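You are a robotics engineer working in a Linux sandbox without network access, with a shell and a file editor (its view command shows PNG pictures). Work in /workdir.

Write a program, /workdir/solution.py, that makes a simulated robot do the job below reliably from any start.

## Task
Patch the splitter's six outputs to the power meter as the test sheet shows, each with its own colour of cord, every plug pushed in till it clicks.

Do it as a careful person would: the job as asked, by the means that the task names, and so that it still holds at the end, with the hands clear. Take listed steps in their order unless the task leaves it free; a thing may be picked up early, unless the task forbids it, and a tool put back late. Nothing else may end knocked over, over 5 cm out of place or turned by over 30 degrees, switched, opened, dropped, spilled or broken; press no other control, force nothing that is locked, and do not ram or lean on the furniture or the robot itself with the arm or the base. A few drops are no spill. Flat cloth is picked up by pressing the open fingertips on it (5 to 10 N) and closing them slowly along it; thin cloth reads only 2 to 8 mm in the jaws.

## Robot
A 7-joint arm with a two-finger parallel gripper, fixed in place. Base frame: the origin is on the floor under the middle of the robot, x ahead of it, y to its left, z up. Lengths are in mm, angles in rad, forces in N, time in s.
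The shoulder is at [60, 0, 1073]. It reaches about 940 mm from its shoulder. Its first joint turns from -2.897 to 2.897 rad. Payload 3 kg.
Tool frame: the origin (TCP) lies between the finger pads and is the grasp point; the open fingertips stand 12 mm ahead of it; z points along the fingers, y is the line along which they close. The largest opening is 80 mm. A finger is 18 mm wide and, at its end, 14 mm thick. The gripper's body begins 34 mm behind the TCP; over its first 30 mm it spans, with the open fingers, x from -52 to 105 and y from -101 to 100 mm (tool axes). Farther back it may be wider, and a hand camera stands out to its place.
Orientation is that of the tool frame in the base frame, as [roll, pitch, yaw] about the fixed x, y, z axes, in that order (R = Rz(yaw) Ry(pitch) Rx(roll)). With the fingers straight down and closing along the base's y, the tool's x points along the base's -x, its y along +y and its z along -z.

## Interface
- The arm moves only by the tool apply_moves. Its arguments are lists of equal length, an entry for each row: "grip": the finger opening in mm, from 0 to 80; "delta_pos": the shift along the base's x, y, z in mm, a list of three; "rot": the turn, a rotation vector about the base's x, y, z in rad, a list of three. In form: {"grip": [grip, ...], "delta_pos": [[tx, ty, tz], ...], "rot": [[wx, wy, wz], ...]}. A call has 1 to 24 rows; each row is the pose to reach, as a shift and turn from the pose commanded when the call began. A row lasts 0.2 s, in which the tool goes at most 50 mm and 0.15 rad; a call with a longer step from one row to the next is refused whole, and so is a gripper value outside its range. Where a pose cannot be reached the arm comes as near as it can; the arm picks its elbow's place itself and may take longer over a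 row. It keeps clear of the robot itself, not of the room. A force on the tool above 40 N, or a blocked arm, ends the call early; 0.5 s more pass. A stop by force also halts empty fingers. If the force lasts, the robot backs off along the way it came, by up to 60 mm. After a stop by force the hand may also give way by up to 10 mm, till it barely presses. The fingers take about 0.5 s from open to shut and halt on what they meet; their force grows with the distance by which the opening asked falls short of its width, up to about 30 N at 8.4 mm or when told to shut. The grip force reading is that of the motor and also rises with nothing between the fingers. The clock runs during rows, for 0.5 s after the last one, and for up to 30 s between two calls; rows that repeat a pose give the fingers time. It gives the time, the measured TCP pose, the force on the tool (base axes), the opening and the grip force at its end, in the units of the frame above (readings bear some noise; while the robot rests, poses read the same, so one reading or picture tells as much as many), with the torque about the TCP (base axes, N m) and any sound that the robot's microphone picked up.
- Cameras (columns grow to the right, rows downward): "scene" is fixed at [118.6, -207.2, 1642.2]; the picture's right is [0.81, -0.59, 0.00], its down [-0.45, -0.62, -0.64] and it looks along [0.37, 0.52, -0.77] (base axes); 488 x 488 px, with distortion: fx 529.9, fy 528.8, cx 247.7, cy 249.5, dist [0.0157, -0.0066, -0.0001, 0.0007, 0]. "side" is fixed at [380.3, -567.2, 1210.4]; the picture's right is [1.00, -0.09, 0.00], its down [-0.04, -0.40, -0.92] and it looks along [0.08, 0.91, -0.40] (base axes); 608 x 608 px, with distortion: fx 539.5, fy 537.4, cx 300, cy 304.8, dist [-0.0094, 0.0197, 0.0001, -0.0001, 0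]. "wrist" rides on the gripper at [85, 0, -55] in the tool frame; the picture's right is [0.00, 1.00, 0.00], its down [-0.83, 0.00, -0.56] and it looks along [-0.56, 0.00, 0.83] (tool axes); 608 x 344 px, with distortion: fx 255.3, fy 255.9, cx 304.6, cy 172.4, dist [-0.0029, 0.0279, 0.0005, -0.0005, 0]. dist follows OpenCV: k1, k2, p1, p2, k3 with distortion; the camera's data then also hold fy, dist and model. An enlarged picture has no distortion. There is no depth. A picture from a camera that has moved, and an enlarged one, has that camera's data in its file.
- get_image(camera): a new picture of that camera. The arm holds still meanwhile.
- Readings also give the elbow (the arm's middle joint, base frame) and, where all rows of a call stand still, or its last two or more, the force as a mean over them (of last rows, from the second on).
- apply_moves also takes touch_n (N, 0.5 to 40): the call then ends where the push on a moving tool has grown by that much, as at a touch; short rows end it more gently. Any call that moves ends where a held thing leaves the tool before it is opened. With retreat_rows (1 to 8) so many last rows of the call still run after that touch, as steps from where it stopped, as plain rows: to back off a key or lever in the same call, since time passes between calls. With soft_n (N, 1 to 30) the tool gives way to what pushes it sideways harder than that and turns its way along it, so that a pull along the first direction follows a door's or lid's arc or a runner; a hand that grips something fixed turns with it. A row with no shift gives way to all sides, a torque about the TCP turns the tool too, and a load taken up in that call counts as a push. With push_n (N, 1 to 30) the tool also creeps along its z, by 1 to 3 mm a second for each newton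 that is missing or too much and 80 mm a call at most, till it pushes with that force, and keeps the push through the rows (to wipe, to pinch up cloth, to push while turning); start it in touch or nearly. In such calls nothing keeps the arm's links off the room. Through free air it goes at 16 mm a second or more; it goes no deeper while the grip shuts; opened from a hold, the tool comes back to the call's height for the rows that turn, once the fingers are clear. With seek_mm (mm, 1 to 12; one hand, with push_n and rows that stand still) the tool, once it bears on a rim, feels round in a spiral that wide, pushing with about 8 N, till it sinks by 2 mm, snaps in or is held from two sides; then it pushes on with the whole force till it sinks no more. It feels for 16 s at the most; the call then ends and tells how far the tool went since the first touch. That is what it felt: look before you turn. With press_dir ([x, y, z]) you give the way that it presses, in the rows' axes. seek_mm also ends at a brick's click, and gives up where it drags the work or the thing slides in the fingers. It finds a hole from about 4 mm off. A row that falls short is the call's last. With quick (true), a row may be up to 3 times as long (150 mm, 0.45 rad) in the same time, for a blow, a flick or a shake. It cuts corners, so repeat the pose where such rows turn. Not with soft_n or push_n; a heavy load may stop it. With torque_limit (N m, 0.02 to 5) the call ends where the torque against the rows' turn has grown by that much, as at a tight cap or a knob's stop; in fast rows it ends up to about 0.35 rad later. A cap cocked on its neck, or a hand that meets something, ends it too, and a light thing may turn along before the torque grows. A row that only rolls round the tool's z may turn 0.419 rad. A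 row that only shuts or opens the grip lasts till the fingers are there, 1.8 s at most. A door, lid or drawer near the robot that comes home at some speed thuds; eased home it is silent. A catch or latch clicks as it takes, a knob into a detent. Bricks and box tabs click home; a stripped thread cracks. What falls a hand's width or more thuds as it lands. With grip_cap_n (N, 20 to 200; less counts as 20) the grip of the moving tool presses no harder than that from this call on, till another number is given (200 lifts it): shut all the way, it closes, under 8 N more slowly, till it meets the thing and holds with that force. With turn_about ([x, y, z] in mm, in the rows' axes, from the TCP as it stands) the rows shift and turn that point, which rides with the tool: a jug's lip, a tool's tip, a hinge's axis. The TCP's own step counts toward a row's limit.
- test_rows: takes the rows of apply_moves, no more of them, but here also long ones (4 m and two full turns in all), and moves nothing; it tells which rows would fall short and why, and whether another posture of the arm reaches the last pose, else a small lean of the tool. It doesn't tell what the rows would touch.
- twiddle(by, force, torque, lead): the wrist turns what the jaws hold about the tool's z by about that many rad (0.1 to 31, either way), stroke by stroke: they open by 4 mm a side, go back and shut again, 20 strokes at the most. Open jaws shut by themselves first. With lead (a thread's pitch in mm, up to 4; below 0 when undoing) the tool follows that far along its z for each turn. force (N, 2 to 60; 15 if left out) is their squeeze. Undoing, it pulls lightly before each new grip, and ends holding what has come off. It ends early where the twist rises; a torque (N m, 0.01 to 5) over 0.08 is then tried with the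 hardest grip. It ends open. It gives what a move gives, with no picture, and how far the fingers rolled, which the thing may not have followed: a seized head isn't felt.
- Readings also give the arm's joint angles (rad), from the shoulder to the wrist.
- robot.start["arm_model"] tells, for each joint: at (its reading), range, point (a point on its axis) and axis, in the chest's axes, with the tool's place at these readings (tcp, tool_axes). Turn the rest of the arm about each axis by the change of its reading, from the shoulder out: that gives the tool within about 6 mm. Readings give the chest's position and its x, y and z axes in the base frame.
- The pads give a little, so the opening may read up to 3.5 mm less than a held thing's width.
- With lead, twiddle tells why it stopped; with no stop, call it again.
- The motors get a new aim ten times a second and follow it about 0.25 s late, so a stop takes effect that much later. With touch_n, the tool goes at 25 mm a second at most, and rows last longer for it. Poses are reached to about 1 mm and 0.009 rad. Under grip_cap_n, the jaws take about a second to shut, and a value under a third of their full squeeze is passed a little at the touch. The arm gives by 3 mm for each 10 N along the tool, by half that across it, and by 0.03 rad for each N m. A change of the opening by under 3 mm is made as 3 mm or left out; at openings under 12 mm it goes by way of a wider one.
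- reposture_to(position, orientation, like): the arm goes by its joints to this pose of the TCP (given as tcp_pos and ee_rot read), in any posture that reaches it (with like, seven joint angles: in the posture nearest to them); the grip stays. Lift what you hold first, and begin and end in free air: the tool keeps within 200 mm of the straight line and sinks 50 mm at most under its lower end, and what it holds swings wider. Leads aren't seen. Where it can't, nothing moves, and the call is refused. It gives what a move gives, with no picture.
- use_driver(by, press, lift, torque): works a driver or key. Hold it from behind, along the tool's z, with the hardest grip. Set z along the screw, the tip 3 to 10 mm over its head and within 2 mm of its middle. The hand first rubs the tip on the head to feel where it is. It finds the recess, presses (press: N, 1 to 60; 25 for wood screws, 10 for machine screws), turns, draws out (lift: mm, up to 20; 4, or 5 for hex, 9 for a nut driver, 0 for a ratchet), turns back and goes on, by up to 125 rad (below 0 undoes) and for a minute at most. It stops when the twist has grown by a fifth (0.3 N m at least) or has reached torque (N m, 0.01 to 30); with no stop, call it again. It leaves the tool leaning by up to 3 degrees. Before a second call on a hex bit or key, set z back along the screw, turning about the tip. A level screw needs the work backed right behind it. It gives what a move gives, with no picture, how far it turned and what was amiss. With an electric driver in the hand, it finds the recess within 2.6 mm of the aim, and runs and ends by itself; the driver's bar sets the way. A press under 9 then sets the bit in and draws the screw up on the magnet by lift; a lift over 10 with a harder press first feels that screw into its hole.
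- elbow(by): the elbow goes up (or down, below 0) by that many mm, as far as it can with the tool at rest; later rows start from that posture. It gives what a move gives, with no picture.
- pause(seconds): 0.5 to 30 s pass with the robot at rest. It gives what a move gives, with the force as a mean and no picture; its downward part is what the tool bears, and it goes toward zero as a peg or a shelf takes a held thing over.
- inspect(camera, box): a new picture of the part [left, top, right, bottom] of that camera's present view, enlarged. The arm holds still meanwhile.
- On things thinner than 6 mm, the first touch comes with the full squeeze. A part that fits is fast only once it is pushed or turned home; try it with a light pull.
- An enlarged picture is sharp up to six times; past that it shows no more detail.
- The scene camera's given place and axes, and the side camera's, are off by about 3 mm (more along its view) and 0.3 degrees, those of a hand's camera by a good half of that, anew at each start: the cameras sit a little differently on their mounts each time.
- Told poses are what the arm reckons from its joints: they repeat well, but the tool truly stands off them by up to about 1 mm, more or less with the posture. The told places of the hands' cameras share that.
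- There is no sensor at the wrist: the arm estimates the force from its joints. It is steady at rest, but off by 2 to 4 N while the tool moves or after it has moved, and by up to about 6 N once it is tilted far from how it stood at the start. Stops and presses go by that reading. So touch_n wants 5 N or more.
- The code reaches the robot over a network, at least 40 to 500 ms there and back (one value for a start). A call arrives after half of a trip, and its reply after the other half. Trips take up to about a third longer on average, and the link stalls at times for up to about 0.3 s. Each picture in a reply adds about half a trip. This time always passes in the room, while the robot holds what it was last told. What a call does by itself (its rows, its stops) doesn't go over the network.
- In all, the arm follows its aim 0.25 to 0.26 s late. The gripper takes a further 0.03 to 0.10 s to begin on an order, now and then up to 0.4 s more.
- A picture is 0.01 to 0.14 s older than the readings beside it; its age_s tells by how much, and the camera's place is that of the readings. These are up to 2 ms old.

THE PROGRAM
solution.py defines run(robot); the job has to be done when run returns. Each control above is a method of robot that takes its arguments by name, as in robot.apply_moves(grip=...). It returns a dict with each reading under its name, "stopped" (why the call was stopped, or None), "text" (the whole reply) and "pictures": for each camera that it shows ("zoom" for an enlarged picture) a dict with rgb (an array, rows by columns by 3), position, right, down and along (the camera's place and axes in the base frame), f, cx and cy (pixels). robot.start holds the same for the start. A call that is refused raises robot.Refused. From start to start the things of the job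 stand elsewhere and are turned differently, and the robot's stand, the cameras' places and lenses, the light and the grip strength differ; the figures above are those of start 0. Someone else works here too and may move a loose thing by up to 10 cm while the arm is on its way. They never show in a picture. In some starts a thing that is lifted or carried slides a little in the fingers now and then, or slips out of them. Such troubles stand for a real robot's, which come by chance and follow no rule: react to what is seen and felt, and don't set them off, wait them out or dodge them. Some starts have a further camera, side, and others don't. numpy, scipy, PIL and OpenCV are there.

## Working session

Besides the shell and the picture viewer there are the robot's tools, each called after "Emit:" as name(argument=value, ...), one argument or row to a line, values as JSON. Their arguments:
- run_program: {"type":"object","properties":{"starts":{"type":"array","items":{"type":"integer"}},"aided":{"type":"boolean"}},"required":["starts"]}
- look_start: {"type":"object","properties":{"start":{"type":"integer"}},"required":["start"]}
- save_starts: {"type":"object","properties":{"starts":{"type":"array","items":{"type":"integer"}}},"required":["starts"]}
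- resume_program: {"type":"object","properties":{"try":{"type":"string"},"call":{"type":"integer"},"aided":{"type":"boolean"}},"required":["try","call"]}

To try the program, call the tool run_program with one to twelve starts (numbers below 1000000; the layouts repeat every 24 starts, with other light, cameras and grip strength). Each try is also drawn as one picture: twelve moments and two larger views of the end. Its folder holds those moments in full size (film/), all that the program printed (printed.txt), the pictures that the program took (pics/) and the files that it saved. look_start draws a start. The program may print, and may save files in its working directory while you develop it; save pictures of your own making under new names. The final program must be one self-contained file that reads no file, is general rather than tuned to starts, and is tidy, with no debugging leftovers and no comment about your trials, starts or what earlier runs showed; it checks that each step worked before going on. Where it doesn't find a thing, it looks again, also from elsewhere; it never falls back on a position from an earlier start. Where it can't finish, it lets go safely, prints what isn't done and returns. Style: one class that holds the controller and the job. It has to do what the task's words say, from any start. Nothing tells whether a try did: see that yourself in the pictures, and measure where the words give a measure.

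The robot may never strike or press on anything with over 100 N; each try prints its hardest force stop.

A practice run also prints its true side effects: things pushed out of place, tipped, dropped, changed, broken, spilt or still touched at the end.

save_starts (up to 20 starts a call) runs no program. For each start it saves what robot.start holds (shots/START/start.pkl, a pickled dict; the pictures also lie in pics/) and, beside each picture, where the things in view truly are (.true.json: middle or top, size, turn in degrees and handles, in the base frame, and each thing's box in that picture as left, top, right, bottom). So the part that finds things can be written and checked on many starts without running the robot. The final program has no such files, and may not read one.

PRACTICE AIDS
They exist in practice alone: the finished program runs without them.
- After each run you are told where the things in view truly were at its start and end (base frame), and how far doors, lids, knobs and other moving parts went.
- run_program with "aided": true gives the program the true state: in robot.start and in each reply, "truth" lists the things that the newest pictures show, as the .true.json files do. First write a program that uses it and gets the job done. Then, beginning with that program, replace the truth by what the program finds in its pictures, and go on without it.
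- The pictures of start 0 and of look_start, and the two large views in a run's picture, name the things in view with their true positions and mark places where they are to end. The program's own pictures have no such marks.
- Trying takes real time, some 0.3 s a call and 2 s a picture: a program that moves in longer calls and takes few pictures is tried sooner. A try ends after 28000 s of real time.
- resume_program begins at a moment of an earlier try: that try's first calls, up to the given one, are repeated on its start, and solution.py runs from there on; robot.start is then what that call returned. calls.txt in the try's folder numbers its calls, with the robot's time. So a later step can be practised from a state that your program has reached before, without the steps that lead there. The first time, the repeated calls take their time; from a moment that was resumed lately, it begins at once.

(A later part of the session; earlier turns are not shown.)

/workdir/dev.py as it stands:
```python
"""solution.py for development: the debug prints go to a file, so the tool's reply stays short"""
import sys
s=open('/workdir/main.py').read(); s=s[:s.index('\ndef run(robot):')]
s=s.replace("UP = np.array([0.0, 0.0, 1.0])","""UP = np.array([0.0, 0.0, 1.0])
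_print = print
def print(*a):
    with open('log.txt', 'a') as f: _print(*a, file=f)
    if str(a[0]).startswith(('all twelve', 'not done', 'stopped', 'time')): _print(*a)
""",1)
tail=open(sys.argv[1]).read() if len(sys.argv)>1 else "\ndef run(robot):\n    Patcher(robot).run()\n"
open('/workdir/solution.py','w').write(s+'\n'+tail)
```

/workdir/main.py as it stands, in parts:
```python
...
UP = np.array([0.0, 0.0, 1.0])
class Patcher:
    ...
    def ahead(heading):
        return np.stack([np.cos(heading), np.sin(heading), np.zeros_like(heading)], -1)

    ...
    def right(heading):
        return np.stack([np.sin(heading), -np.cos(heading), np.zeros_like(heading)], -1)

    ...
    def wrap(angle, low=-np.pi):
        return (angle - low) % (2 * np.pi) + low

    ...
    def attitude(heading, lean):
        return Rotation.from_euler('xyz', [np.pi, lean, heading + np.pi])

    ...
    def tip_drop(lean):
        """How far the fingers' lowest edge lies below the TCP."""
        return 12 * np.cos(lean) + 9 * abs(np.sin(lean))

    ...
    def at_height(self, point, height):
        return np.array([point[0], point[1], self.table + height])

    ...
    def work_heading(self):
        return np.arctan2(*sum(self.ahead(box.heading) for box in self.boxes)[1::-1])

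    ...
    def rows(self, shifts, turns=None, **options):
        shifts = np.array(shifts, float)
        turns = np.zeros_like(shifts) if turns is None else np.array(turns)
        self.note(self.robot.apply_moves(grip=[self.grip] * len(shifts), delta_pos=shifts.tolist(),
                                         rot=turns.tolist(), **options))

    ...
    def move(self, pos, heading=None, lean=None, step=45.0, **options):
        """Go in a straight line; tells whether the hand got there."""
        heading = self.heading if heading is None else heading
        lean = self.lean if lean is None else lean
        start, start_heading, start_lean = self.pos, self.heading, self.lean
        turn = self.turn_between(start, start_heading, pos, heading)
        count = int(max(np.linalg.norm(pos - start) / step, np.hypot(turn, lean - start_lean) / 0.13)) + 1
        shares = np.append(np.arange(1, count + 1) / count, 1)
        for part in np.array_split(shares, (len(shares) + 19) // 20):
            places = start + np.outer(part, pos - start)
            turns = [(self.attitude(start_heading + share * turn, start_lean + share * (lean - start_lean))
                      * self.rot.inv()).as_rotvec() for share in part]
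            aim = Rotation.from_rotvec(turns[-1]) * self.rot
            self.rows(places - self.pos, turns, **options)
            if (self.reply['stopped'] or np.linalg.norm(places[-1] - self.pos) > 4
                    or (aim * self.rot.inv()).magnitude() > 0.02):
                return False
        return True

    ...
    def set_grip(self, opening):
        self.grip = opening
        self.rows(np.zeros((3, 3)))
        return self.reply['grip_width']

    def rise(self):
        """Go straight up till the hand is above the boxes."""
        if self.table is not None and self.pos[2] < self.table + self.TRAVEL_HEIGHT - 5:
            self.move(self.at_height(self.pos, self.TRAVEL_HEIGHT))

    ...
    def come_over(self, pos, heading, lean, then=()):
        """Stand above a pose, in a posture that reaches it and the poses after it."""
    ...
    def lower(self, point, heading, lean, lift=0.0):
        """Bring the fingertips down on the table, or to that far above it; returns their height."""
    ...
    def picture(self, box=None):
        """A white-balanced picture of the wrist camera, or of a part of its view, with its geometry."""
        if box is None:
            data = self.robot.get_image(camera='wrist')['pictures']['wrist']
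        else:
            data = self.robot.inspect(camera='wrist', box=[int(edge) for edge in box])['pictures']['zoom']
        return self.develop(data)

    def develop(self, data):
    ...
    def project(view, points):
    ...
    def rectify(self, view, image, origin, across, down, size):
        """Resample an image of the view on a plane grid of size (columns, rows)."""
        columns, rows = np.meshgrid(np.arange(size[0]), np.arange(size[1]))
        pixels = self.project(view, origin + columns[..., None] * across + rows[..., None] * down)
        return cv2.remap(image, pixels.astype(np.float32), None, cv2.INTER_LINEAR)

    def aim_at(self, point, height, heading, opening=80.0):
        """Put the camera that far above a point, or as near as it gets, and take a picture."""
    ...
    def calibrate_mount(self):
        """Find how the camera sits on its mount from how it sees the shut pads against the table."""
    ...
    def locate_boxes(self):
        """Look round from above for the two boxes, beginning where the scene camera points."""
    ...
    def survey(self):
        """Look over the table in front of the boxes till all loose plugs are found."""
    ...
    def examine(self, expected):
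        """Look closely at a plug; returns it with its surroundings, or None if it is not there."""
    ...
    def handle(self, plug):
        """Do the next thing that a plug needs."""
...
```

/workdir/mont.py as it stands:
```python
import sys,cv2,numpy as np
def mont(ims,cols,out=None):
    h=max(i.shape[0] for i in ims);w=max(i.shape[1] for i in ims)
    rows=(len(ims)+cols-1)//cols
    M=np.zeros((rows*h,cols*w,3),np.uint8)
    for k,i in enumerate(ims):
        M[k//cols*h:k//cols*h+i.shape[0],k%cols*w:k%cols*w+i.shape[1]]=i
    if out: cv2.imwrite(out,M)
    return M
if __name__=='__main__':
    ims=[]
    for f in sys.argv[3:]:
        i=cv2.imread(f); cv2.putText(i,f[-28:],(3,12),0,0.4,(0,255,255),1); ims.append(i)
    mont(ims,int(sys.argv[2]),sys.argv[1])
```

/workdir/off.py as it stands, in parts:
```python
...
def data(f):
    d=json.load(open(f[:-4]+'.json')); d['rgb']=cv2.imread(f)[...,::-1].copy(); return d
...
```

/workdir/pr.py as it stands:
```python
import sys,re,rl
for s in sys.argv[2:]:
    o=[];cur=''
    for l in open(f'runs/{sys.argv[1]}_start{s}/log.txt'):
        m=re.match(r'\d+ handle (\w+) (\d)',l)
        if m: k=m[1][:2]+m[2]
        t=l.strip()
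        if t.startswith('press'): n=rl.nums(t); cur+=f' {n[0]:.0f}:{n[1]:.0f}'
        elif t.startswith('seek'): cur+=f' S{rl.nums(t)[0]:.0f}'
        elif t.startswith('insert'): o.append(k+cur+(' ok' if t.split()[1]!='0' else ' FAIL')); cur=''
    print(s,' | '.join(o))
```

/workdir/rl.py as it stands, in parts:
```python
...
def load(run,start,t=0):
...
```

```bash
cd /workdir && cat > exp.py <<'EOF'

def run(robot):
    P = Patcher(robot)
    P.locate_boxes(); P.calibrate_mount()
    P.sheet = {'blue': (0, 2), 'orange': (1, 0), 'green': (2, 4), 'brown': (3, 1), 'red': (4, 5), 'yellow': (5, 3)}
    P.survey()
    P.holding = lambda: 6.2 < P.reply['grip_width'] < 9.4
    def truth(plug, tag):
        r = robot.get_image(camera='wrist')
        ts = [t for t in r['truth'] if t['name'] == plug.colour + ' plug']
        if ts:
            t = min(ts, key=lambda t: np.linalg.norm(np.array(t['centre']) - plug.centre))
            _print(tag, plug.colour, plug.centre[:2].round(), round(np.degrees(plug.heading)), {k: t[k] for k in t if k not in ('box', 'name')})
    def zoom(plug):
        P.grip = 80.0
        h = P.work_heading()
        P.aim_at(plug.centre, 200, h)
        u, v = P.project(P.picture(), plug.centre)
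        P.picture([u - 50, v - 28, u + 50, v + 28])
    for colour, near, side in CASES:
        plug = P.examine(min((p for p in P.loose if p.colour == colour), key=lambda p: np.linalg.norm(p.centre[:2] - near)))
        truth(plug, 'before'); zoom(plug)
        piece = plug.cord[15]
        floor = P.tip_drop(P.LEAN)
        P.grip = 18.0
        P.come_over(P.at_height(piece.point, floor), piece.heading, P.LEAN)
        P.lower(piece.point, piece.heading, P.LEAN); P.set_grip(0.0)
        P.move(P.at_height(P.pos + P.ahead(piece.heading) * 20, 140), step=10)
        P.picture()
        way = P.ahead(piece.heading + np.radians(side))
        P.move(P.at_height(P.pos, 100), step=6)
        P.move(P.at_height(P.pos + way * 110, floor + 8), step=5)
        P.set_grip(20.0); P.rise()
        plug.centre = P.at_height(P.pos - way * 60, 4)
        plug = P.examine(plug)
        if plug is None: continue
        truth(plug, 'after'); zoom(plug)
        for k in range(3):
            if plug is None or (plug.colour, plug.end) in P.plugged: break
            P.last_failure = None
            P.handle(plug)
            if (plug.colour, plug.end) not in P.plugged:
                plug = P.examine(plug)
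                if plug: truth(plug, 'later')
    _print(P.plugged)
CASES = [('blue', (417, 668), 0), ('orange', (344, -23), 80), ('brown', (441, -31), -70)]
EOF
python3 dev.py exp.py
```

```text
(no output)
```

Emit:
run_program(
  starts=[4],
  aided=true,
)

```text
start 4: the program ran to its end; ended at 470 s after 261 calls; force stops 0; side effects: none; picture: runs/035_start4/film.png
truly, at the start (base frame, mm): blue patch cord middle [430.0, 370.0, 742.0]; blue plug middle [417.0, 668.0, 744.0], turned 2.0 degrees; blue plug middle [442.0, 72.0, 744.0], turned -178.0 degrees; orange patch cord middle [328.0, 275.0, 742.0]; orange plug middle [313.0, 573.0, 744.0], turned 3.0 degrees; orange plug middle [344.0, -23.0, 744.0], turned -177.0 degrees; green patch cord middle [559.0, 355.0, 742.0]; green plug middle [602.0, 650.0, 744.0], turned -8.0 degrees; green plug middle [514.0, 60.0, 744.0], turned 173.0 degrees; brown patch cord middle [401.0, 265.0, 742.0]; brown plug middle [360.0, 560.0, 744.0], turned 8.0 degrees; brown plug middle [441.0, -31.0, 744.0], turned -172.0 degrees; red patch cord middle [518.0, 209.0, 742.0]; red plug middle [480.0, 505.0, 744.0], turned 8.0 degrees; red plug middle [563.0, -86.0, 744.0], turned -172.0 degrees; yellow patch cord middle [352.0, 395.0, 742.0]
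truly, at the end (base frame, mm): blue patch cord middle [432.0, 452.0, 743.0]; blue plug middle [459.0, 664.0, 744.0], turned 46.0 degrees; blue plug middle [402.0, 170.0, 744.0], turned 151.0 degrees; orange patch cord middle [325.0, 241.0, 746.0]; orange plug middle [335.0, 504.0, 744.0], turned 176.0 degrees; orange plug middle [431.0, 172.0, 746.0], turned -109.0 degrees; green patch cord middle [559.0, 355.0, 742.0]; green plug middle [602.0, 650.0, 744.0], turned -8.0 degrees; green plug middle [514.0, 60.0, 744.0], turned 173.0 degrees; brown patch cord middle [412.0, 224.0, 746.0]; brown plug middle [359.0, 476.0, 744.0], turned -75.0 degrees; brown plug middle [549.0, 217.0, 745.0], turned -122.0 degrees; red patch cord middle [518.0, 209.0, 742.0]; red plug middle [480.0, 505.0, 744.0], turned 8.0 degrees; red plug middle [563.0, -86.0, 744.0], turned -172.0 degrees; yellow patch cord middle [352.0, 394.0, 742.0]
before blue [416. 668.] 92 {'centre': [417.0, 668.0, 744.0], 'size': [9.0, 8.0, 50.0], 'yaw': 2.0, 'tilt': 90, 'foot_top_z': [740.0, 748.0]}
after blue [432. 709.] -94 {'centre': [432.0, 704.0, 746.0], 'size': [9.0, 8.0, 50.0], 'yaw': -6.0, 'tilt': 90, 'foot_top_z': [740.0, 752.0]}
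later blue [452. 665.] -60 {'centre': [453.0, 663.0, 745.0], 'size': [9.0, 8.0, 50.0], 'yaw': 28.0, 'tilt': 90, 'foot_top_z': [740.0, 749.0]}
later blue [440. 621.] -80 {'centre': [441.0, 618.0, 744.0], 'size': [9.0, 8.0, 50.0], 'yaw': 26.0, 'tilt': 90, 'foot_top_z': [740.0, 749.0]}
later blue [459. 666.] -57 {'centre': [460.0, 664.0, 745.0], 'size': [9.0, 8.0, 50.0], 'yaw': 31.0, 'tilt': 90, 'foot_top_z': [740.0, 749.0]}
before orange [343. -21.] -87 {'centre': [344.0, -23.0, 744.0], 'size': [9.0, 8.0, 50.0], 'yaw': -177.0, 'tilt': 90, 'foot_top_z': [740.0, 748.0]}
after orange [388. -14.] 176 {'centre': [388.0, -14.0, 746.0], 'size': [9.0, 8.0, 50.0], 'yaw': 130.0, 'tilt': 87, 'foot_top_z': [739.0, 752.0]}
later orange [384.  24.] 104 {'centre': [384.0, 24.0, 744.0], 'size': [9.0, 8.0, 50.0], 'yaw': -140.0, 'tilt': 90, 'foot_top_z': [740.0, 749.0]}
later orange [507. 194.] -179 {'centre': [506.0, 193.0, 746.0], 'size': [9.0, 8.0, 50.0], 'yaw': -13.0, 'tilt': 86, 'foot_top_z': [740.0, 752.0]}
later orange [416. 164.] 89 {'centre': [418.0, 165.0, 744.0], 'size': [9.0, 8.0, 50.0], 'yaw': 162.0, 'tilt': 90, 'foot_top_z': [740.0, 749.0]}
before brown [439. -26.] -75 {'centre': [441.0, -28.0, 744.0], 'size': [9.0, 8.0, 50.0], 'yaw': -165.0, 'tilt': 90, 'foot_top_z': [740.0, 748.0]}
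after brown [404. -42.] 36 {'centre': [406.0, -41.0, 745.0], 'size': [9.0, 8.0, 50.0], 'yaw': 127.0, 'tilt': 90, 'foot_top_z': [740.0, 750.0]}
set()
```

```bash
cd /workdir && python3 lg.py 035 4 | cut -c1-300; python3 pr.py 035 4; ls runs/035_start4/pics/*zoom.png; python3 mont.py v/a.png 2 $(ls runs/035_start4/pics/*zoom.png | tail -6)
```

```text
box [557.8 443.2 783.7] 4 26 |box [576.2 164.7 783.8] -2.6 24.7 |S0 |
74 blu0 (432,709,-94) .97 t0 |R-3 c30 at [432 706] 86 sk-180 to [455 658] 151 |h4.1 w7.4 |
100 blu0 (452,666,-60) .94 t1 |R-3 c30 at [454 663] 120 sk-180 to [444 613] 121 |h3.8 w7.4 |
130 blu0 (440,621,-80) .95 t2 |R-3 c45 at [441 618] 100 sk-180 lean 8 to [463 659] 151 |h3.1 w7.4 |
209 ora1 (388,-14,176) .95 t0 |R-3 c30 at [385 -14] 356 sk-180 to [388 29] 271 |h3.6 w7.4 |
245 ora1 (384,24,104) .98 t1 D |pick deep 0.7 7.4  |failed, arrived False None 7.4 [0.2 -0.6 -0.5] |
287 ora1 (507,194,-179) .94 t2 X |R155 c72 at [487 120] -374 sk0 to [287 118] -374 |R145 c83 at [497 118] -345 sk20 to [287 116] -345 |h0.7 w1.2 |
391 bro1 (404,-42,36) .97 t0 D |pick deep 0.1 7  |seek -5.9 |@ 454 the held thing left the tool; the commanded pose is [1, 0, -1] |insert 0 8.7 z 6.4 |failed, arrived True None 0 [0.6 0.6 -0.8] |remeasured [573.9 167 780.6] -2.6 23.3 moved 3.2 |no brown [563 216 744]
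4 br1 -8:13 -8:19 S-6 -6:14 -6:16 -2:12 -1:15 1:16 2:19 7:-0 FAIL
runs/035_start4/pics/011_zoom.png
runs/035_start4/pics/029_zoom.png
runs/035_start4/pics/056_zoom.png
runs/035_start4/pics/122_zoom.png
runs/035_start4/pics/146_zoom.png
runs/035_start4/pics/233_zoom.png
runs/035_start4/pics/261_zoom.png
```

View /workdir/v/a.png

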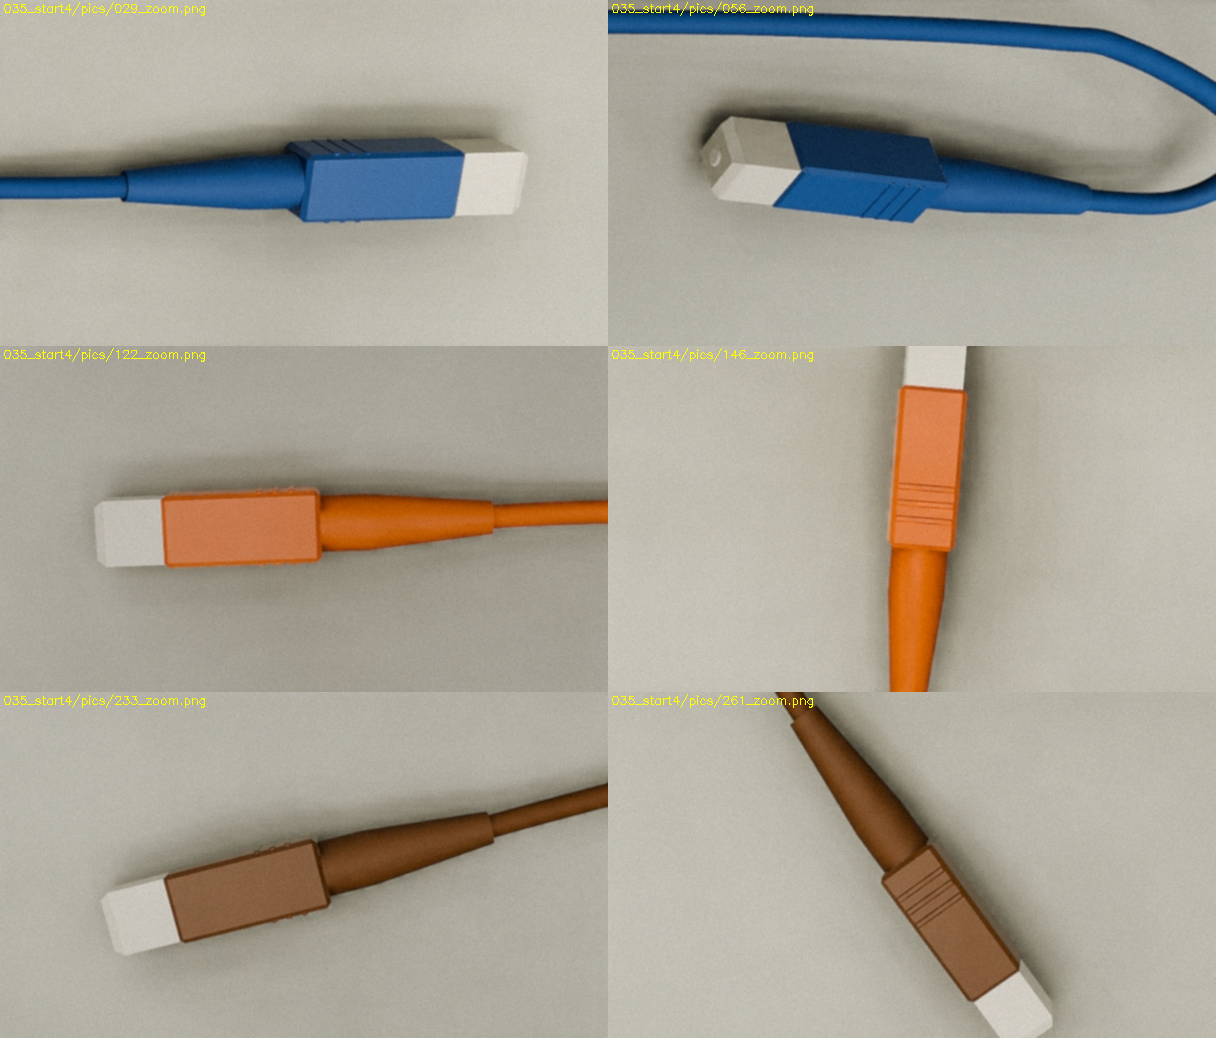

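```bash
cd /workdir && cat > exp.py <<'EOF'

def run(robot):
    P = Patcher(robot)
    P.locate_boxes(); P.calibrate_mount()
    P.sheet = {'blue': (0, 2), 'orange': (1, 0), 'green': (2, 4), 'brown': (3, 1), 'red': (4, 5), 'yellow': (5, 3)}
    P.survey()
    P.holding = lambda: 6.2 < P.reply['grip_width'] < 9.4
    def truth(plug, tag):
        r = robot.get_image(camera='wrist')
        ts = [t for t in r['truth'] if t['name'] == plug.colour + ' plug']
        t = min(ts, key=lambda t: np.linalg.norm(np.array(t['centre']) - plug.centre))
        _print(tag, plug.colour, plug.centre[:2].round(), round(np.degrees(plug.heading)), 'dyaw', round(np.degrees(P.wrap(plug.heading - np.radians(t['yaw'] + 90)))), t['foot_top_z'])
        u, v = P.project(P.develop(r['pictures']['wrist']), plug.centre)
        P.picture([u - 50, v - 28, u + 50, v + 28])
    def rub(plug, d, travel):
        piece = plug.cord[d // 5 - 1]
        point = piece.point + P.ahead(piece.heading) * 2.6 - P.right(piece.heading) * travel / 4
        P.grip = 0.0
        P.come_over(P.at_height(point, P.tip_drop(P.LEAN)), piece.heading, P.LEAN)
        h = P.lower(point, piece.heading, P.LEAN)
        start = P.pos
        P.rows(np.outer(np.linspace(0, 1, 7).tolist() + [1], P.right(piece.heading) * travel) - UP * 0.7)
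        _print(' rub', d, travel, 'h', round(h, 1), 'went', round((P.pos - start) @ P.right(piece.heading), 1), P.force)
        P.rise()
    def tilt(plug, angle):
        P.grip = 20.0
        lean = np.radians(5)
        P.come_over(P.at_height(plug.centre, P.tip_drop(lean)), plug.heading, lean)
        P.lower(plug.centre + P.ahead(plug.heading) * 4, plug.heading, lean, 2.0)
        w = P.set_grip(0.0)
        a = np.radians(angle); top = 101 * abs(np.sin(a)) - 32 * np.cos(a) + 6
        shares = np.linspace(0.1, 1, 10)
        P.rows(np.outer(np.minimum(shares * 1.3, 1), UP * (P.table + top - P.pos[2])), np.outer(shares, P.ahead(plug.heading) * a))
        P.set_grip(30.0)
        _print(' tilt', angle, 'w', w, 'top', round(top), P.reply.get('heard'))
        P.rows(np.outer(shares, UP * 70), np.outer(shares, -P.ahead(plug.heading) * a))
    for colour, near, steps in CASES:
        plug = P.examine(min((p for p in P.loose if p.colour == colour), key=lambda p: np.linalg.norm(p.centre[:2] - near)))
        truth(plug, 'before')
        for step in steps:
            (rub if len(step) == 2 else tilt)(plug, *step)
            plug = P.examine(plug)
            if plug is None: break
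            truth(plug, 'after')
CASES = [('blue', (417, 668), [(30, 5), (30, 5), (30, -7), (20, 8), (20, -10), (15, 11)]), ('orange', (344, -23), [(55,), (55,), (-60,), (60,)])]
EOF
python3 dev.py exp.py
```

```text
(no output)
```

Emit:
run_program(
  starts=[4],
  aided=true,
)

```text
start 4: the program crashed; ended at 179 s after 102 calls; force stops 0; side effects: none; picture: runs/036_start4/film.png
truly, at the start (base frame, mm): blue patch cord middle [430.0, 370.0, 742.0]; blue plug middle [417.0, 668.0, 744.0], turned 2.0 degrees; blue plug middle [442.0, 72.0, 744.0], turned -178.0 degrees; orange patch cord middle [328.0, 275.0, 742.0]; orange plug middle [313.0, 573.0, 744.0], turned 3.0 degrees; orange plug middle [344.0, -23.0, 744.0], turned -177.0 degrees; green patch cord middle [559.0, 355.0, 742.0]; green plug middle [602.0, 650.0, 744.0], turned -8.0 degrees; green plug middle [514.0, 60.0, 744.0], turned 173.0 degrees; brown patch cord middle [401.0, 265.0, 742.0]; brown plug middle [360.0, 560.0, 744.0], turned 8.0 degrees; brown plug middle [441.0, -31.0, 744.0], turned -172.0 degrees; red patch cord middle [518.0, 209.0, 742.0]; red plug middle [480.0, 505.0, 744.0], turned 8.0 degrees; red plug middle [563.0, -86.0, 744.0], turned -172.0 degrees; yellow patch cord middle [352.0, 395.0, 742.0]
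truly, at the end (base frame, mm): blue patch cord middle [431.0, 371.0, 742.0]; blue plug middle [417.0, 670.0, 744.0], turned 5.0 degrees; blue plug middle [442.0, 73.0, 744.0], turned -178.0 degrees; orange patch cord middle [329.0, 275.0, 742.0]; orange plug middle [313.0, 573.0, 744.0], turned 3.0 degrees; orange plug middle [345.0, -23.0, 744.0], turned -177.0 degrees; green patch cord middle [559.0, 355.0, 742.0]; green plug middle [602.0, 650.0, 744.0], turned -8.0 degrees; green plug middle [514.0, 60.0, 744.0], turned 173.0 degrees; brown patch cord middle [401.0, 265.0, 742.0]; brown plug middle [360.0, 560.0, 744.0], turned 8.0 degrees; brown plug middle [441.0, -31.0, 744.0], turned -172.0 degrees; red patch cord middle [518.0, 209.0, 742.0]; red plug middle [480.0, 505.0, 744.0], turned 8.0 degrees; red plug middle [563.0, -86.0, 744.0], turned -172.0 degrees; yellow patch cord middle [352.0, 395.0, 742.0]
before blue [416. 669.] 92 dyaw 0 [740.0, 748.0]
 rub 30 5 h 4.3 went 3.9 [1.5 1.1 2.7]
after blue [417. 669.] 95 dyaw -2 [740.0, 748.0]
 rub 30 5 h 4.1 went 4.4 [1.4 0.8 1.5]
after blue [417. 668.] 99 dyaw -1 [740.0, 748.0]
 rub 30 -7 h 4.5 went -7.8 [ 3.5 -0.9  2.6]
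after blue [413. 668.] 96 dyaw -2 [740.0, 748.0]
 rub 20 8 h 6.8 went 8.1 [0.9 1.7 2.4]
after blue [414. 669.] 95 dyaw -1 [740.0, 748.0]
 rub 20 -10 h 6.8 went -10.2 [ 1.5 -0.2  2.8]
after blue [413. 670.] 96 dyaw -1 [740.0, 748.0]
 rub 15 11 h 7.8 went 10.4 [0.1 1.3 4.7]
after blue [416. 670.] 94 dyaw -1 [740.0, 748.0]
before orange [344. -20.] -87 dyaw 0 [740.0, 748.0]
 tilt 55 w 8.2 top 70 None
Traceback (most recent call last):
  File "solution.py", line 1265, in run
    plug = P.examine(plug)
  File "solution.py", line 804, in examine
    chart = self.look(expected.centre, 250, self.work_heading(), 280)
  File "solution.py", line 745, in look
    chart = self.chart(self.aim_at(point, height, heading), point, half)
                       ~~~~~~~~~~~^^^^^^^^^^^^^^^^^^^^^^^^
  File "solution.py", line 363, in aim_at
    self.travel(eye - self.attitude(heading, lean).apply(self.CAMERA), heading, lean)
    ~~~~~~~~~~~^^^^^^^^^^^^^^^^^^^^^^^^^^^^^^^^^^^^^^^^^^^^^^^^^^^^^^^^^^^^^^^^^^^^^^
  File "solution.py", line 260, in travel
    self.rise()
    ~~~~~~~~~^^
  File "solution.py", line 242, in rise
    self.move(self.at_height(self.pos, self.TRAVEL_HEIGHT))
    ~~~~~~~~~^^^^^^^^^^^^^^^^^^^^^^^^^^^^^^^^^^^^^^^^^^^^^^
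  File "solution.py", line 205, in move
    self.rows(places - self.pos, turns, **options)
    ~~~~~~~~~^^^^^^^^^^^^^^^^^^^^^^^^^^^^^^^^^^^^^
  File "solution.py", line 182, in rows
    self.note(self.robot.apply_moves(grip=[self.grip] * len(shifts), delta_pos=shifts.tolist(),
              ~~~~~~~~~~~~~~~~~~~~~~^^^^^^^^^^^^^^^^^^^^^^^^^^^^^^^^^^^^^^^^^^^^^^^^^^^^^^^^^^^
Refused: row 1 steps farther than a row can; nothing moved
```

```bash
cd /workdir && tail -8 runs/036_start4/calls.txt | cut -c1-400; ls runs/036_start4/film; python3 mont.py v/a.png 2 runs/036_start4/film/1[01]*
```

```text
94 166.3 s test_rows
95 167.9 s apply_moves
96 168.9 s apply_moves
97 170.9 s apply_moves
98 172.3 s apply_moves
99 176.3 s apply_moves
100 177.7 s apply_moves
101 178.5 s apply_moves
00_0s.png
01_11s.png
02_33s.png
03_47s.png
04_63s.png
05_74s.png
06_91s.png
07_103s.png
08_124s.png
09_140s.png
10_166s.png
11_179s.png
```

View /workdir/v/a.png

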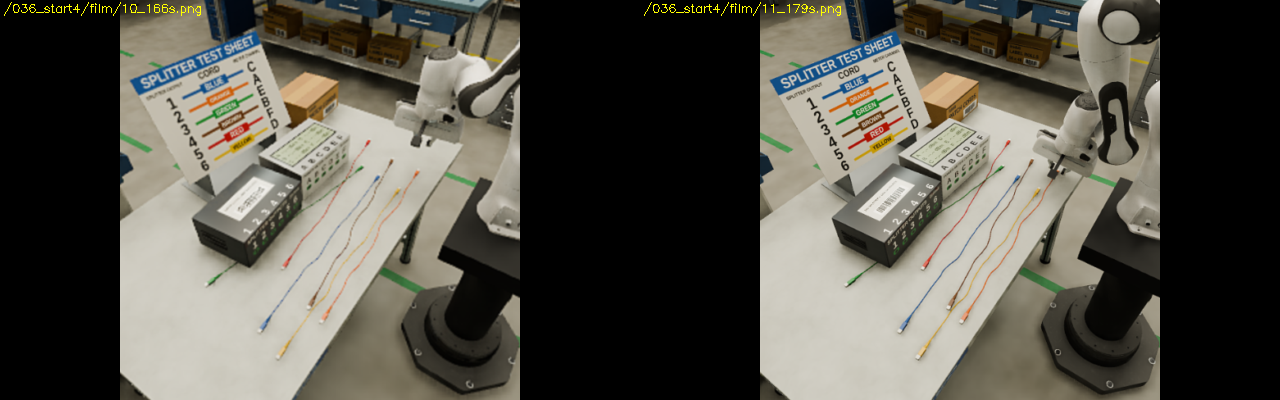

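```bash
cd /workdir && python3 - <<'EOF'
s=open('main.py').read()
old=s[s.index("        count = int(max(np.linalg.norm(pos - start) / step, np.hypot(turn"):s.index("            aim = Rotation.from_rotvec(turns[-1]) * self.rot")]
new='''        askew = (self.rot * self.attitude(start_heading, start_lean).inv()).as_rotvec()
        angle = np.hypot(turn, lean - start_lean) + np.linalg.norm(askew)
        count = int(max(np.linalg.norm(pos - start) / step, angle / 0.12)) + 1
        shares = np.append(np.arange(1, count + 1) / count, 1)
        for part in np.array_split(shares, (len(shares) + 19) // 20):
            places = start + np.outer(part, pos - start)
            turns = [(Rotation.from_rotvec((1 - share) * askew)
                      * self.attitude(start_heading + share * turn, start_lean + share * (lean - start_lean))
                      * self.rot.inv()).as_rotvec() for share in part]
'''
s=s.replace(old,new); open('main.py','w').write(s)
e=open('exp.py').read()
e=e[:e.index('CASES = ')]+"CASES = [('blue', (417, 668), [(40, 5), (40, 6), (40, -7), (45, -8), (45, 10), (60, 12)]), ('brown', (360, 560), [(55,), (55,), (-60,), (-60,)])]\n"
e=e.replace("_print(' tilt', angle,","_print(' tilt', angle, round(np.degrees(np.arcsin(P.rot.as_matrix()[2,1]))), round(P.pos[2]-P.table),")
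e=e.replace("        P.rows(np.outer(shares, UP * 70), np.outer(shares, -P.ahead(plug.heading) * a))\n","        P.rise()\n")
open('exp.py','w').write(e)
EOF
python3 dev.py exp.py
```

```text
(no output)
```

Emit:
run_program(
  starts=[4],
  aided=true,
)

```text
start 4: the program ran to its end; ended at 262 s after 144 calls; force stops 1, the hardest at 40 N; side effects: none; picture: runs/037_start4/film.png
truly, at the start (base frame, mm): blue patch cord middle [430.0, 370.0, 742.0]; blue plug middle [417.0, 668.0, 744.0], turned 2.0 degrees; blue plug middle [442.0, 72.0, 744.0], turned -178.0 degrees; orange patch cord middle [328.0, 275.0, 742.0]; orange plug middle [313.0, 573.0, 744.0], turned 3.0 degrees; orange plug middle [344.0, -23.0, 744.0], turned -177.0 degrees; green patch cord middle [559.0, 355.0, 742.0]; green plug middle [602.0, 650.0, 744.0], turned -8.0 degrees; green plug middle [514.0, 60.0, 744.0], turned 173.0 degrees; brown patch cord middle [401.0, 265.0, 742.0]; brown plug middle [360.0, 560.0, 744.0], turned 8.0 degrees; brown plug middle [441.0, -31.0, 744.0], turned -172.0 degrees; red patch cord middle [518.0, 209.0, 742.0]; red plug middle [480.0, 505.0, 744.0], turned 8.0 degrees; red plug middle [563.0, -86.0, 744.0], turned -172.0 degrees; yellow patch cord middle [352.0, 395.0, 742.0]
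truly, at the end (base frame, mm): blue patch cord middle [433.0, 369.0, 742.0]; blue plug middle [419.0, 664.0, 744.0], turned 17.0 degrees; blue plug middle [442.0, 72.0, 744.0], turned -178.0 degrees; orange patch cord middle [335.0, 288.0, 742.0]; orange plug middle [318.0, 584.0, 744.0], turned 11.0 degrees; orange plug middle [344.0, -11.0, 744.0], turned -177.0 degrees; green patch cord middle [559.0, 355.0, 742.0]; green plug middle [602.0, 650.0, 744.0], turned -8.0 degrees; green plug middle [514.0, 60.0, 744.0], turned 173.0 degrees; brown patch cord middle [388.0, 290.0, 742.0]; brown plug middle [339.0, 585.0, 744.0], turned 11.0 degrees; brown plug middle [438.0, -4.0, 744.0], turned -171.0 degrees; red patch cord middle [518.0, 209.0, 742.0]; red plug middle [480.0, 505.0, 744.0], turned 8.0 degrees; red plug middle [563.0, -86.0, 744.0], turned -172.0 degrees; yellow patch cord middle [352.0, 395.0, 742.0]
before blue [416. 669.] 92 dyaw 0 [740.0, 748.0]
 rub 40 5 h 4.0 went 2.4 [0.3 1.7 2.9]
after blue [417. 669.] 94 dyaw -2 [740.0, 748.0]
 rub 40 6 h 3.7 went 4.5 [0.  0.1 3.5]
after blue [418. 669.] 100 dyaw -1 [739.0, 749.0]
 rub 40 -7 h 3.9 went -6.7 [ 2.5 -0.1  2.3]
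after blue [417. 668.] 90 dyaw -1 [739.0, 749.0]
 rub 45 -8 h 4.0 went -8.1 [1.8 0.2 1.5]
after blue [415. 667.] 82 dyaw -1 [739.0, 749.0]
 rub 45 10 h 3.9 went 10.5 [0.6 1.2 3.1]
after blue [417. 666.] 95 dyaw -1 [739.0, 749.0]
 rub 60 12 h 3.9 went 11.6 [0.8 2.  3.8]
after blue [417. 665.] 106 dyaw -1 [739.0, 749.0]
before brown [359. 560.] 97 dyaw -1 [740.0, 748.0]
 tilt 55 55 70 w 7.8 top 70 None
after brown [341. 564.] 96 dyaw -2 [740.0, 750.0]
 tilt 55 55 70 w 7.8 top 70 None
after brown [321. 550.] 98 dyaw 2 [740.0, 748.0]
 tilt -60 -60 78 w 12.9 top 77 None
after brown [342. 586.] 100 dyaw 1 [740.0, 751.0]
 tilt -60 -60 78 w 0.0 top 77 None
after brown [341. 567.] 100 dyaw -1 [740.0, 749.0]
```

```bash
cd /workdir && cat > t6.py <<'EOF'
import rl,re,cv2,numpy as np,off,sys
from mont import mont
ims=[]
for a in sys.argv[1:]:
    run,s=a.split(':'); P=rl.load(run,s); L=open(P.dir+'/log.txt').read().split('\n'); o=[]
    stag=[f for f in P.pics[1:] if off.data(f)['position'][2]<850 and off.data(f)['along'][2]>-0.2]; k=0
    for i,l in enumerate(L):
        m=re.match(r'(\d+) handle (\w+) (\d)',l)
        if m: t,col,end=int(m[1]),m[2],int(m[3])
        if l.startswith('  pick'): pk=l.split()[1][0]; gw=float(l.split()[3])
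        if l.startswith('  refit'):
            f=stag[k]; k+=1; v=off.see(P,f,8)
            top=P.pos+P.ahead(P.heading)*(17 if pk=='h' else 20)
            g=P.rectify(v,v.rgb,top+[0,0,2]-P.right(P.heading)*12,P.right(P.heading)/10,np.array([0,0,-.1]),(241,260))
            c=np.ptp(g[:,100:140].mean(1),axis=1); r=np.argmax(c>0.5*c[:150].max())
            row=np.ptp(g[r+5:r+15].mean(0),axis=1); w=np.nonzero(row>0.5*row.max())[0]
            o.append(f"{col[:2]}{end}{pk} {gw} {(w[-1]-w[0])/10:.1f}")
            im=np.clip(g[...,::-1]*1.3,0,255).astype(np.uint8).copy(); cv2.putText(im,s+' '+o[-1],(2,12),0,0.45,(0,255,255),1)
            if k<=2 or 'insert 0' in ' '.join(L[i:i+14]).split('handle')[0]: ims.append(im)
    print(s,' | '.join(o))
mont(ims,5,'v/a.png')
EOF
python3 t6.py 035:4 032:54 032:57 032:59 032:55
```

```text
Traceback (most recent call last):
  File "/workdir/t6.py", line 12, in <module>
    f=stag[k]; k+=1; v=off.see(P,f,8)
      ~~~~^^^
IndexError: list index out of range
```

View /workdir/v/a.png

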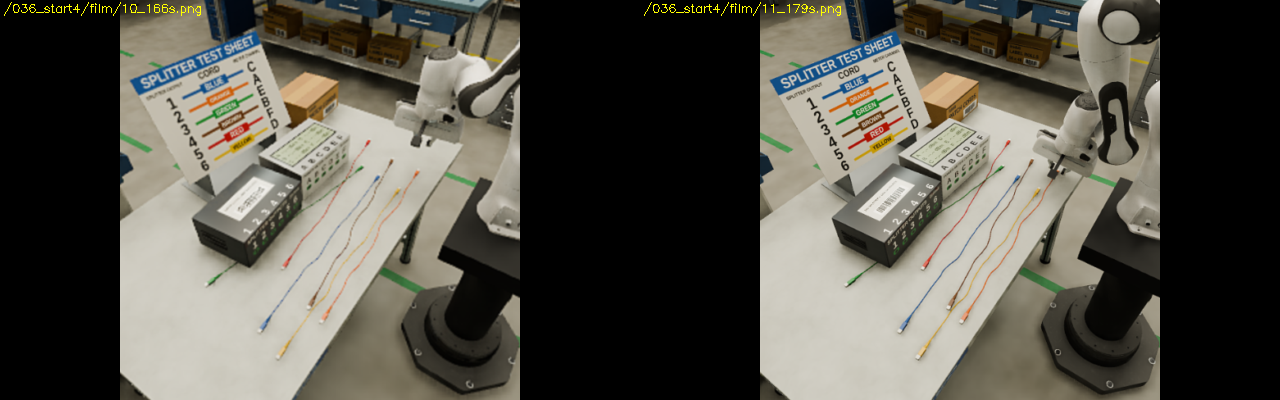

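```bash
cd /workdir && sed -i "s/ and off.data(f)\['along'\]\[2\]>-0.2//" t6.py && python3 t6.py 035:4 032:54 032:57 032:59 032:55
```

```text
4 br1d 7.0 24.0
54 gr0d 7.9 8.7 | ye1h 7.9 8.7 | re0h 8.0 8.5 | bl1h 7.8 8.3 | br0d 7.9 8.5 | or0d 7.8 8.6 | re1d 7.9 8.7 | bl0h 7.9 8.6 | or1d 7.9 8.8 | br1d 7.9 8.4 | ye0h 8.2 9.0
57 bl0d 7.8 8.4 | or0d 8.0 8.8 | gr0h 7.6 8.0 | br0d 7.8 8.2 | or1d 7.8 8.5
59 br0d 7.8 8.4 | gr0d 7.8 8.5 | bl1d 8.0 8.4 | bl0d 8.0 9.0 | ye0d 7.8 8.6 | re1d 8.0 8.9 | or0d 7.8 8.5 | or1d 7.8 8.3 | ye1d 7.8 8.7 | gr1d 7.8 8.2 | br1d 7.8 8.4 | re0h 7.6 8.9 | re1h 7.8 7.9 | ye0h 7.8 8.3
55 gr1d 7.7 8.3 | bl1d 7.7 8.2 | gr0d 7.7 8.2 | or0d 7.7 8.3 | br0h 7.7 8.2 | re1d 7.7 8.3 | re0d 7.7 8.2 | or1d 7.7 8.5 | ye1h 7.7 8.4 | br1d 7.7 8.3 | ye0d 7.7 8.3 | bl0d 7.7 8.2
```

View /workdir/v/a.png

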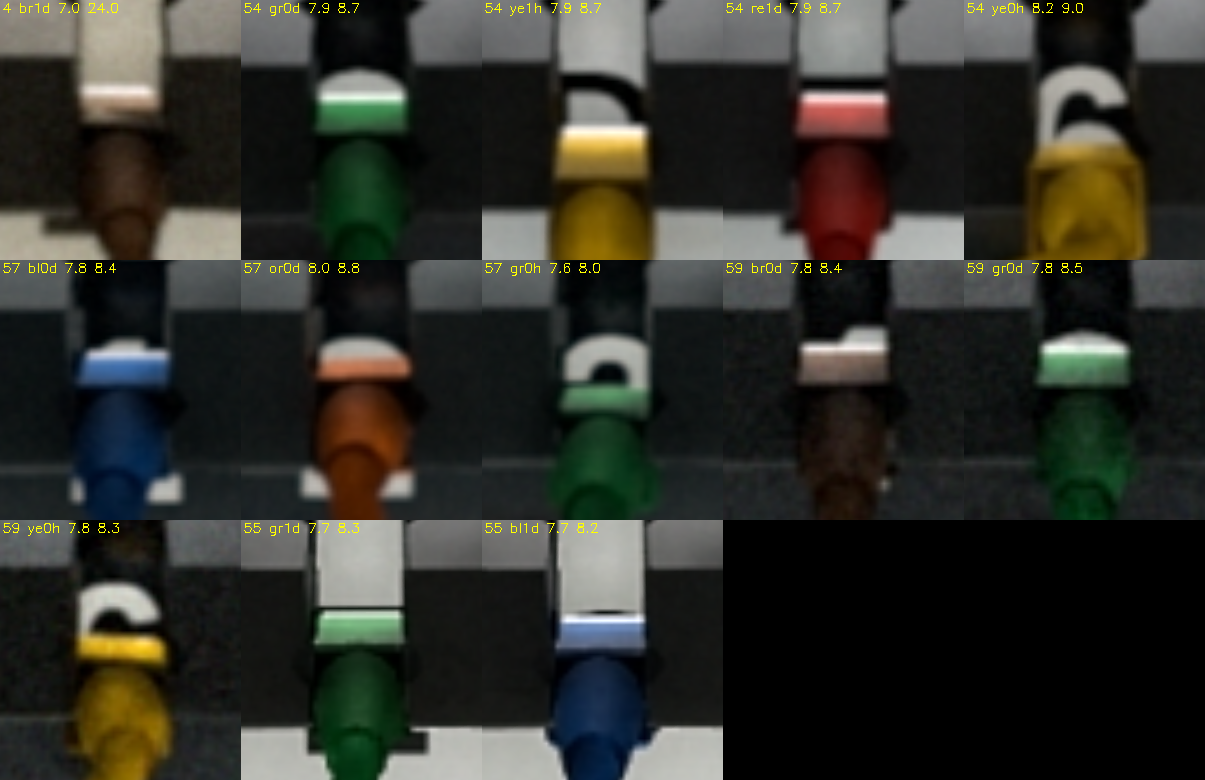

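```bash
cd /workdir && cat > exp.py <<'EOF'

def run(robot):
    P = Patcher(robot)
    P.locate_boxes(); P.calibrate_mount()
    P.sheet = {'blue': (0, 2), 'orange': (1, 0), 'green': (2, 4), 'brown': (3, 1), 'red': (4, 5), 'yellow': (5, 3)}
    P.survey()
    def truth(colour, tag):
        r = robot.get_image(camera='scene')
        _print(tag, [(*map(int, t['centre']), int(t['yaw']), t['foot_top_z'][1] - t['foot_top_z'][0]) for t in r['truth'] if t['name'] == colour + ' plug'], P.reply.get('heard'))
    def roll_to(plug, lean, angle, height):
        goal = Rotation.from_rotvec(P.ahead(plug.heading) * np.radians(angle)) * P.attitude(plug.heading, lean)
        turn = (goal * P.rot.inv()).as_rotvec(); n = int(np.linalg.norm(turn) / 0.1) + 3
        shares = np.arange(1, n + 1) / n
        P.rows(np.outer(shares, P.at_height(plug.centre, height) - P.pos), np.outer(shares, turn))
        return round(np.degrees((goal * P.rot.inv()).magnitude()))
    for colour, near, sign, high in CASES:
        plug = P.examine(min((p for p in P.loose if p.colour == colour), key=lambda p: np.linalg.norm(p.centre[:2] - near)))
        truth(colour, 'before')
        P.grip = 20.0
        lean = np.radians(5)
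        P.come_over(P.at_height(plug.centre, P.tip_drop(lean)), plug.heading, lean)
        P.lower(plug.centre + P.ahead(plug.heading) * 4, plug.heading, lean, 2.0)
        w = P.set_grip(0.0)
        plug.centre = plug.centre - P.ahead(plug.heading) * 40
        roll_to(plug, lean, 30 * sign, high)
        for angle in (60, 80, 100, 120):
            short = roll_to(plug, lean, angle * sign, high)
            truth(colour, f'{angle} short {short}')
            if short > 3: break
        roll_to(plug, lean, 85 * sign, 115)
        roll_to(plug, lean, 55 * sign, 72)
        truth(colour, 'back')
        P.set_grip(30.0)
        P.rise()
        truth(colour, 'released')
CASES = [('blue', (417, 668), 1, 140), ('brown', (360, 560), -1, 140)]
EOF
python3 dev.py exp.py
```

```text
(no output)
```

Emit:
run_program(
  starts=[4],
  aided=true,
)

```text
start 4: the program crashed; ended at 62 s after 38 calls; force stops 0; side effects: none; picture: runs/038_start4/film.png
truly, at the start (base frame, mm): blue patch cord middle [430.0, 370.0, 742.0]; blue plug middle [417.0, 668.0, 744.0], turned 2.0 degrees; blue plug middle [442.0, 72.0, 744.0], turned -178.0 degrees; orange patch cord middle [328.0, 275.0, 742.0]; orange plug middle [313.0, 573.0, 744.0], turned 3.0 degrees; orange plug middle [344.0, -23.0, 744.0], turned -177.0 degrees; green patch cord middle [559.0, 355.0, 742.0]; green plug middle [602.0, 650.0, 744.0], turned -8.0 degrees; green plug middle [514.0, 60.0, 744.0], turned 173.0 degrees; brown patch cord middle [401.0, 265.0, 742.0]; brown plug middle [360.0, 560.0, 744.0], turned 8.0 degrees; brown plug middle [441.0, -31.0, 744.0], turned -172.0 degrees; red patch cord middle [518.0, 209.0, 742.0]; red plug middle [480.0, 505.0, 744.0],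 turned 8.0 degrees; red plug middle [563.0, -86.0, 744.0], turned -172.0 degrees; yellow patch cord middle [352.0, 395.0, 742.0]
truly, at the end (base frame, mm): blue patch cord middle [420.0, 370.0, 742.0]; blue plug middle [397.0, 666.0, 744.0], turned 1.0 degrees; blue plug middle [442.0, 73.0, 744.0], turned -178.0 degrees; orange patch cord middle [328.0, 275.0, 742.0]; orange plug middle [313.0, 573.0, 744.0], turned 3.0 degrees; orange plug middle [344.0, -23.0, 744.0], turned -177.0 degrees; green patch cord middle [559.0, 355.0, 742.0]; green plug middle [602.0, 650.0, 744.0], turned -8.0 degrees; green plug middle [514.0, 60.0, 744.0], turned 173.0 degrees; brown patch cord middle [401.0, 265.0, 742.0]; brown plug middle [360.0, 560.0, 744.0], turned 8.0 degrees; brown plug middle [441.0, -31.0, 744.0], turned -172.0 degrees; red patch cord middle [518.0, 209.0, 742.0]; red plug middle [480.0, 505.0, 744.0], turned 8.0 degrees; red plug middle [563.0, -86.0, 744.0], turned -172.0 degrees; yellow patch cord middle [352.0, 395.0, 742.0]
before [(417, 668, 744, 2, 8.0), (442, 72, 744, -178, 8.0)] None
60 short 11 [(408, 622, 871, 1, 12.0), (442, 70, 744, -177, 8.0)] None
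back [(406, 620, 863, 1, 13.0), (442, 70, 744, -177, 8.0)] None
released [(397, 666, 744, 1, 8.0), (442, 73, 744, -178, 8.0)] None
before [(360, 560, 744, 8, 8.0), (441, -31, 744, -172, 8.0)] None
Traceback (most recent call last):
  File "solution.py", line 1247, in run
    P.come_over(P.at_height(plug.centre, P.tip_drop(lean)), plug.heading, lean)
                            ^^^^^^^^^^^
AttributeError: 'NoneType' object has no attribute 'centre'
```

```bash
cd /workdir && cat > exp.py <<'EOF'

def run(robot):
    P = Patcher(robot)
    P.locate_boxes(); P.calibrate_mount()
    P.sheet = {'blue': (0, 2), 'orange': (1, 0), 'green': (2, 4), 'brown': (3, 1), 'red': (4, 5), 'yellow': (5, 3)}
    P.survey()
    def truth(colour, tag):
        r = robot.get_image(camera='scene')
        _print(tag, [(*map(int, t['centre']), int(t['yaw']), t['foot_top_z'][1] - t['foot_top_z'][0]) for t in r['truth'] if t['name'] == colour + ' plug'], P.reply.get('heard'))
    for colour, near, angles, high in CASES:
        plug = P.examine(min((p for p in P.loose if p.colour == colour), key=lambda p: np.linalg.norm(p.centre[:2] - near)))
        truth(colour, 'before')
        P.grip = 20.0
        lean = np.radians(10)
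        P.come_over(P.at_height(plug.centre, P.tip_drop(lean)), plug.heading, lean)
        P.lower(plug.centre + P.ahead(plug.heading) * 4, plug.heading, lean, 2.0)
        w = P.set_grip(0.0)
        top = P.at_height(plug.centre - P.ahead(plug.heading) * high * 0.55, high)
        P.move(top, step=20)
        for angle in angles:
            P.move(top, plug.heading + np.radians(angle))
            truth(colour, f'{angle}')
        for h in (100, 60, 20):
            P.move(P.at_height(plug.centre - P.ahead(plug.heading) * (h * 0.55 + 20), h), step=15)
            truth(colour, f'height {h}')
        P.set_grip(30.0)
        P.rise()
        truth(colour, 'released')
CASES = [('blue', (417, 668), (-40, -70, -100, -130, -160, -120, -80, -40, 0), 220), ('red', (480, 505), (-50, -100, -130, -160, -90), 160)]
EOF
python3 dev.py exp.py
```

```text
(no output)
```

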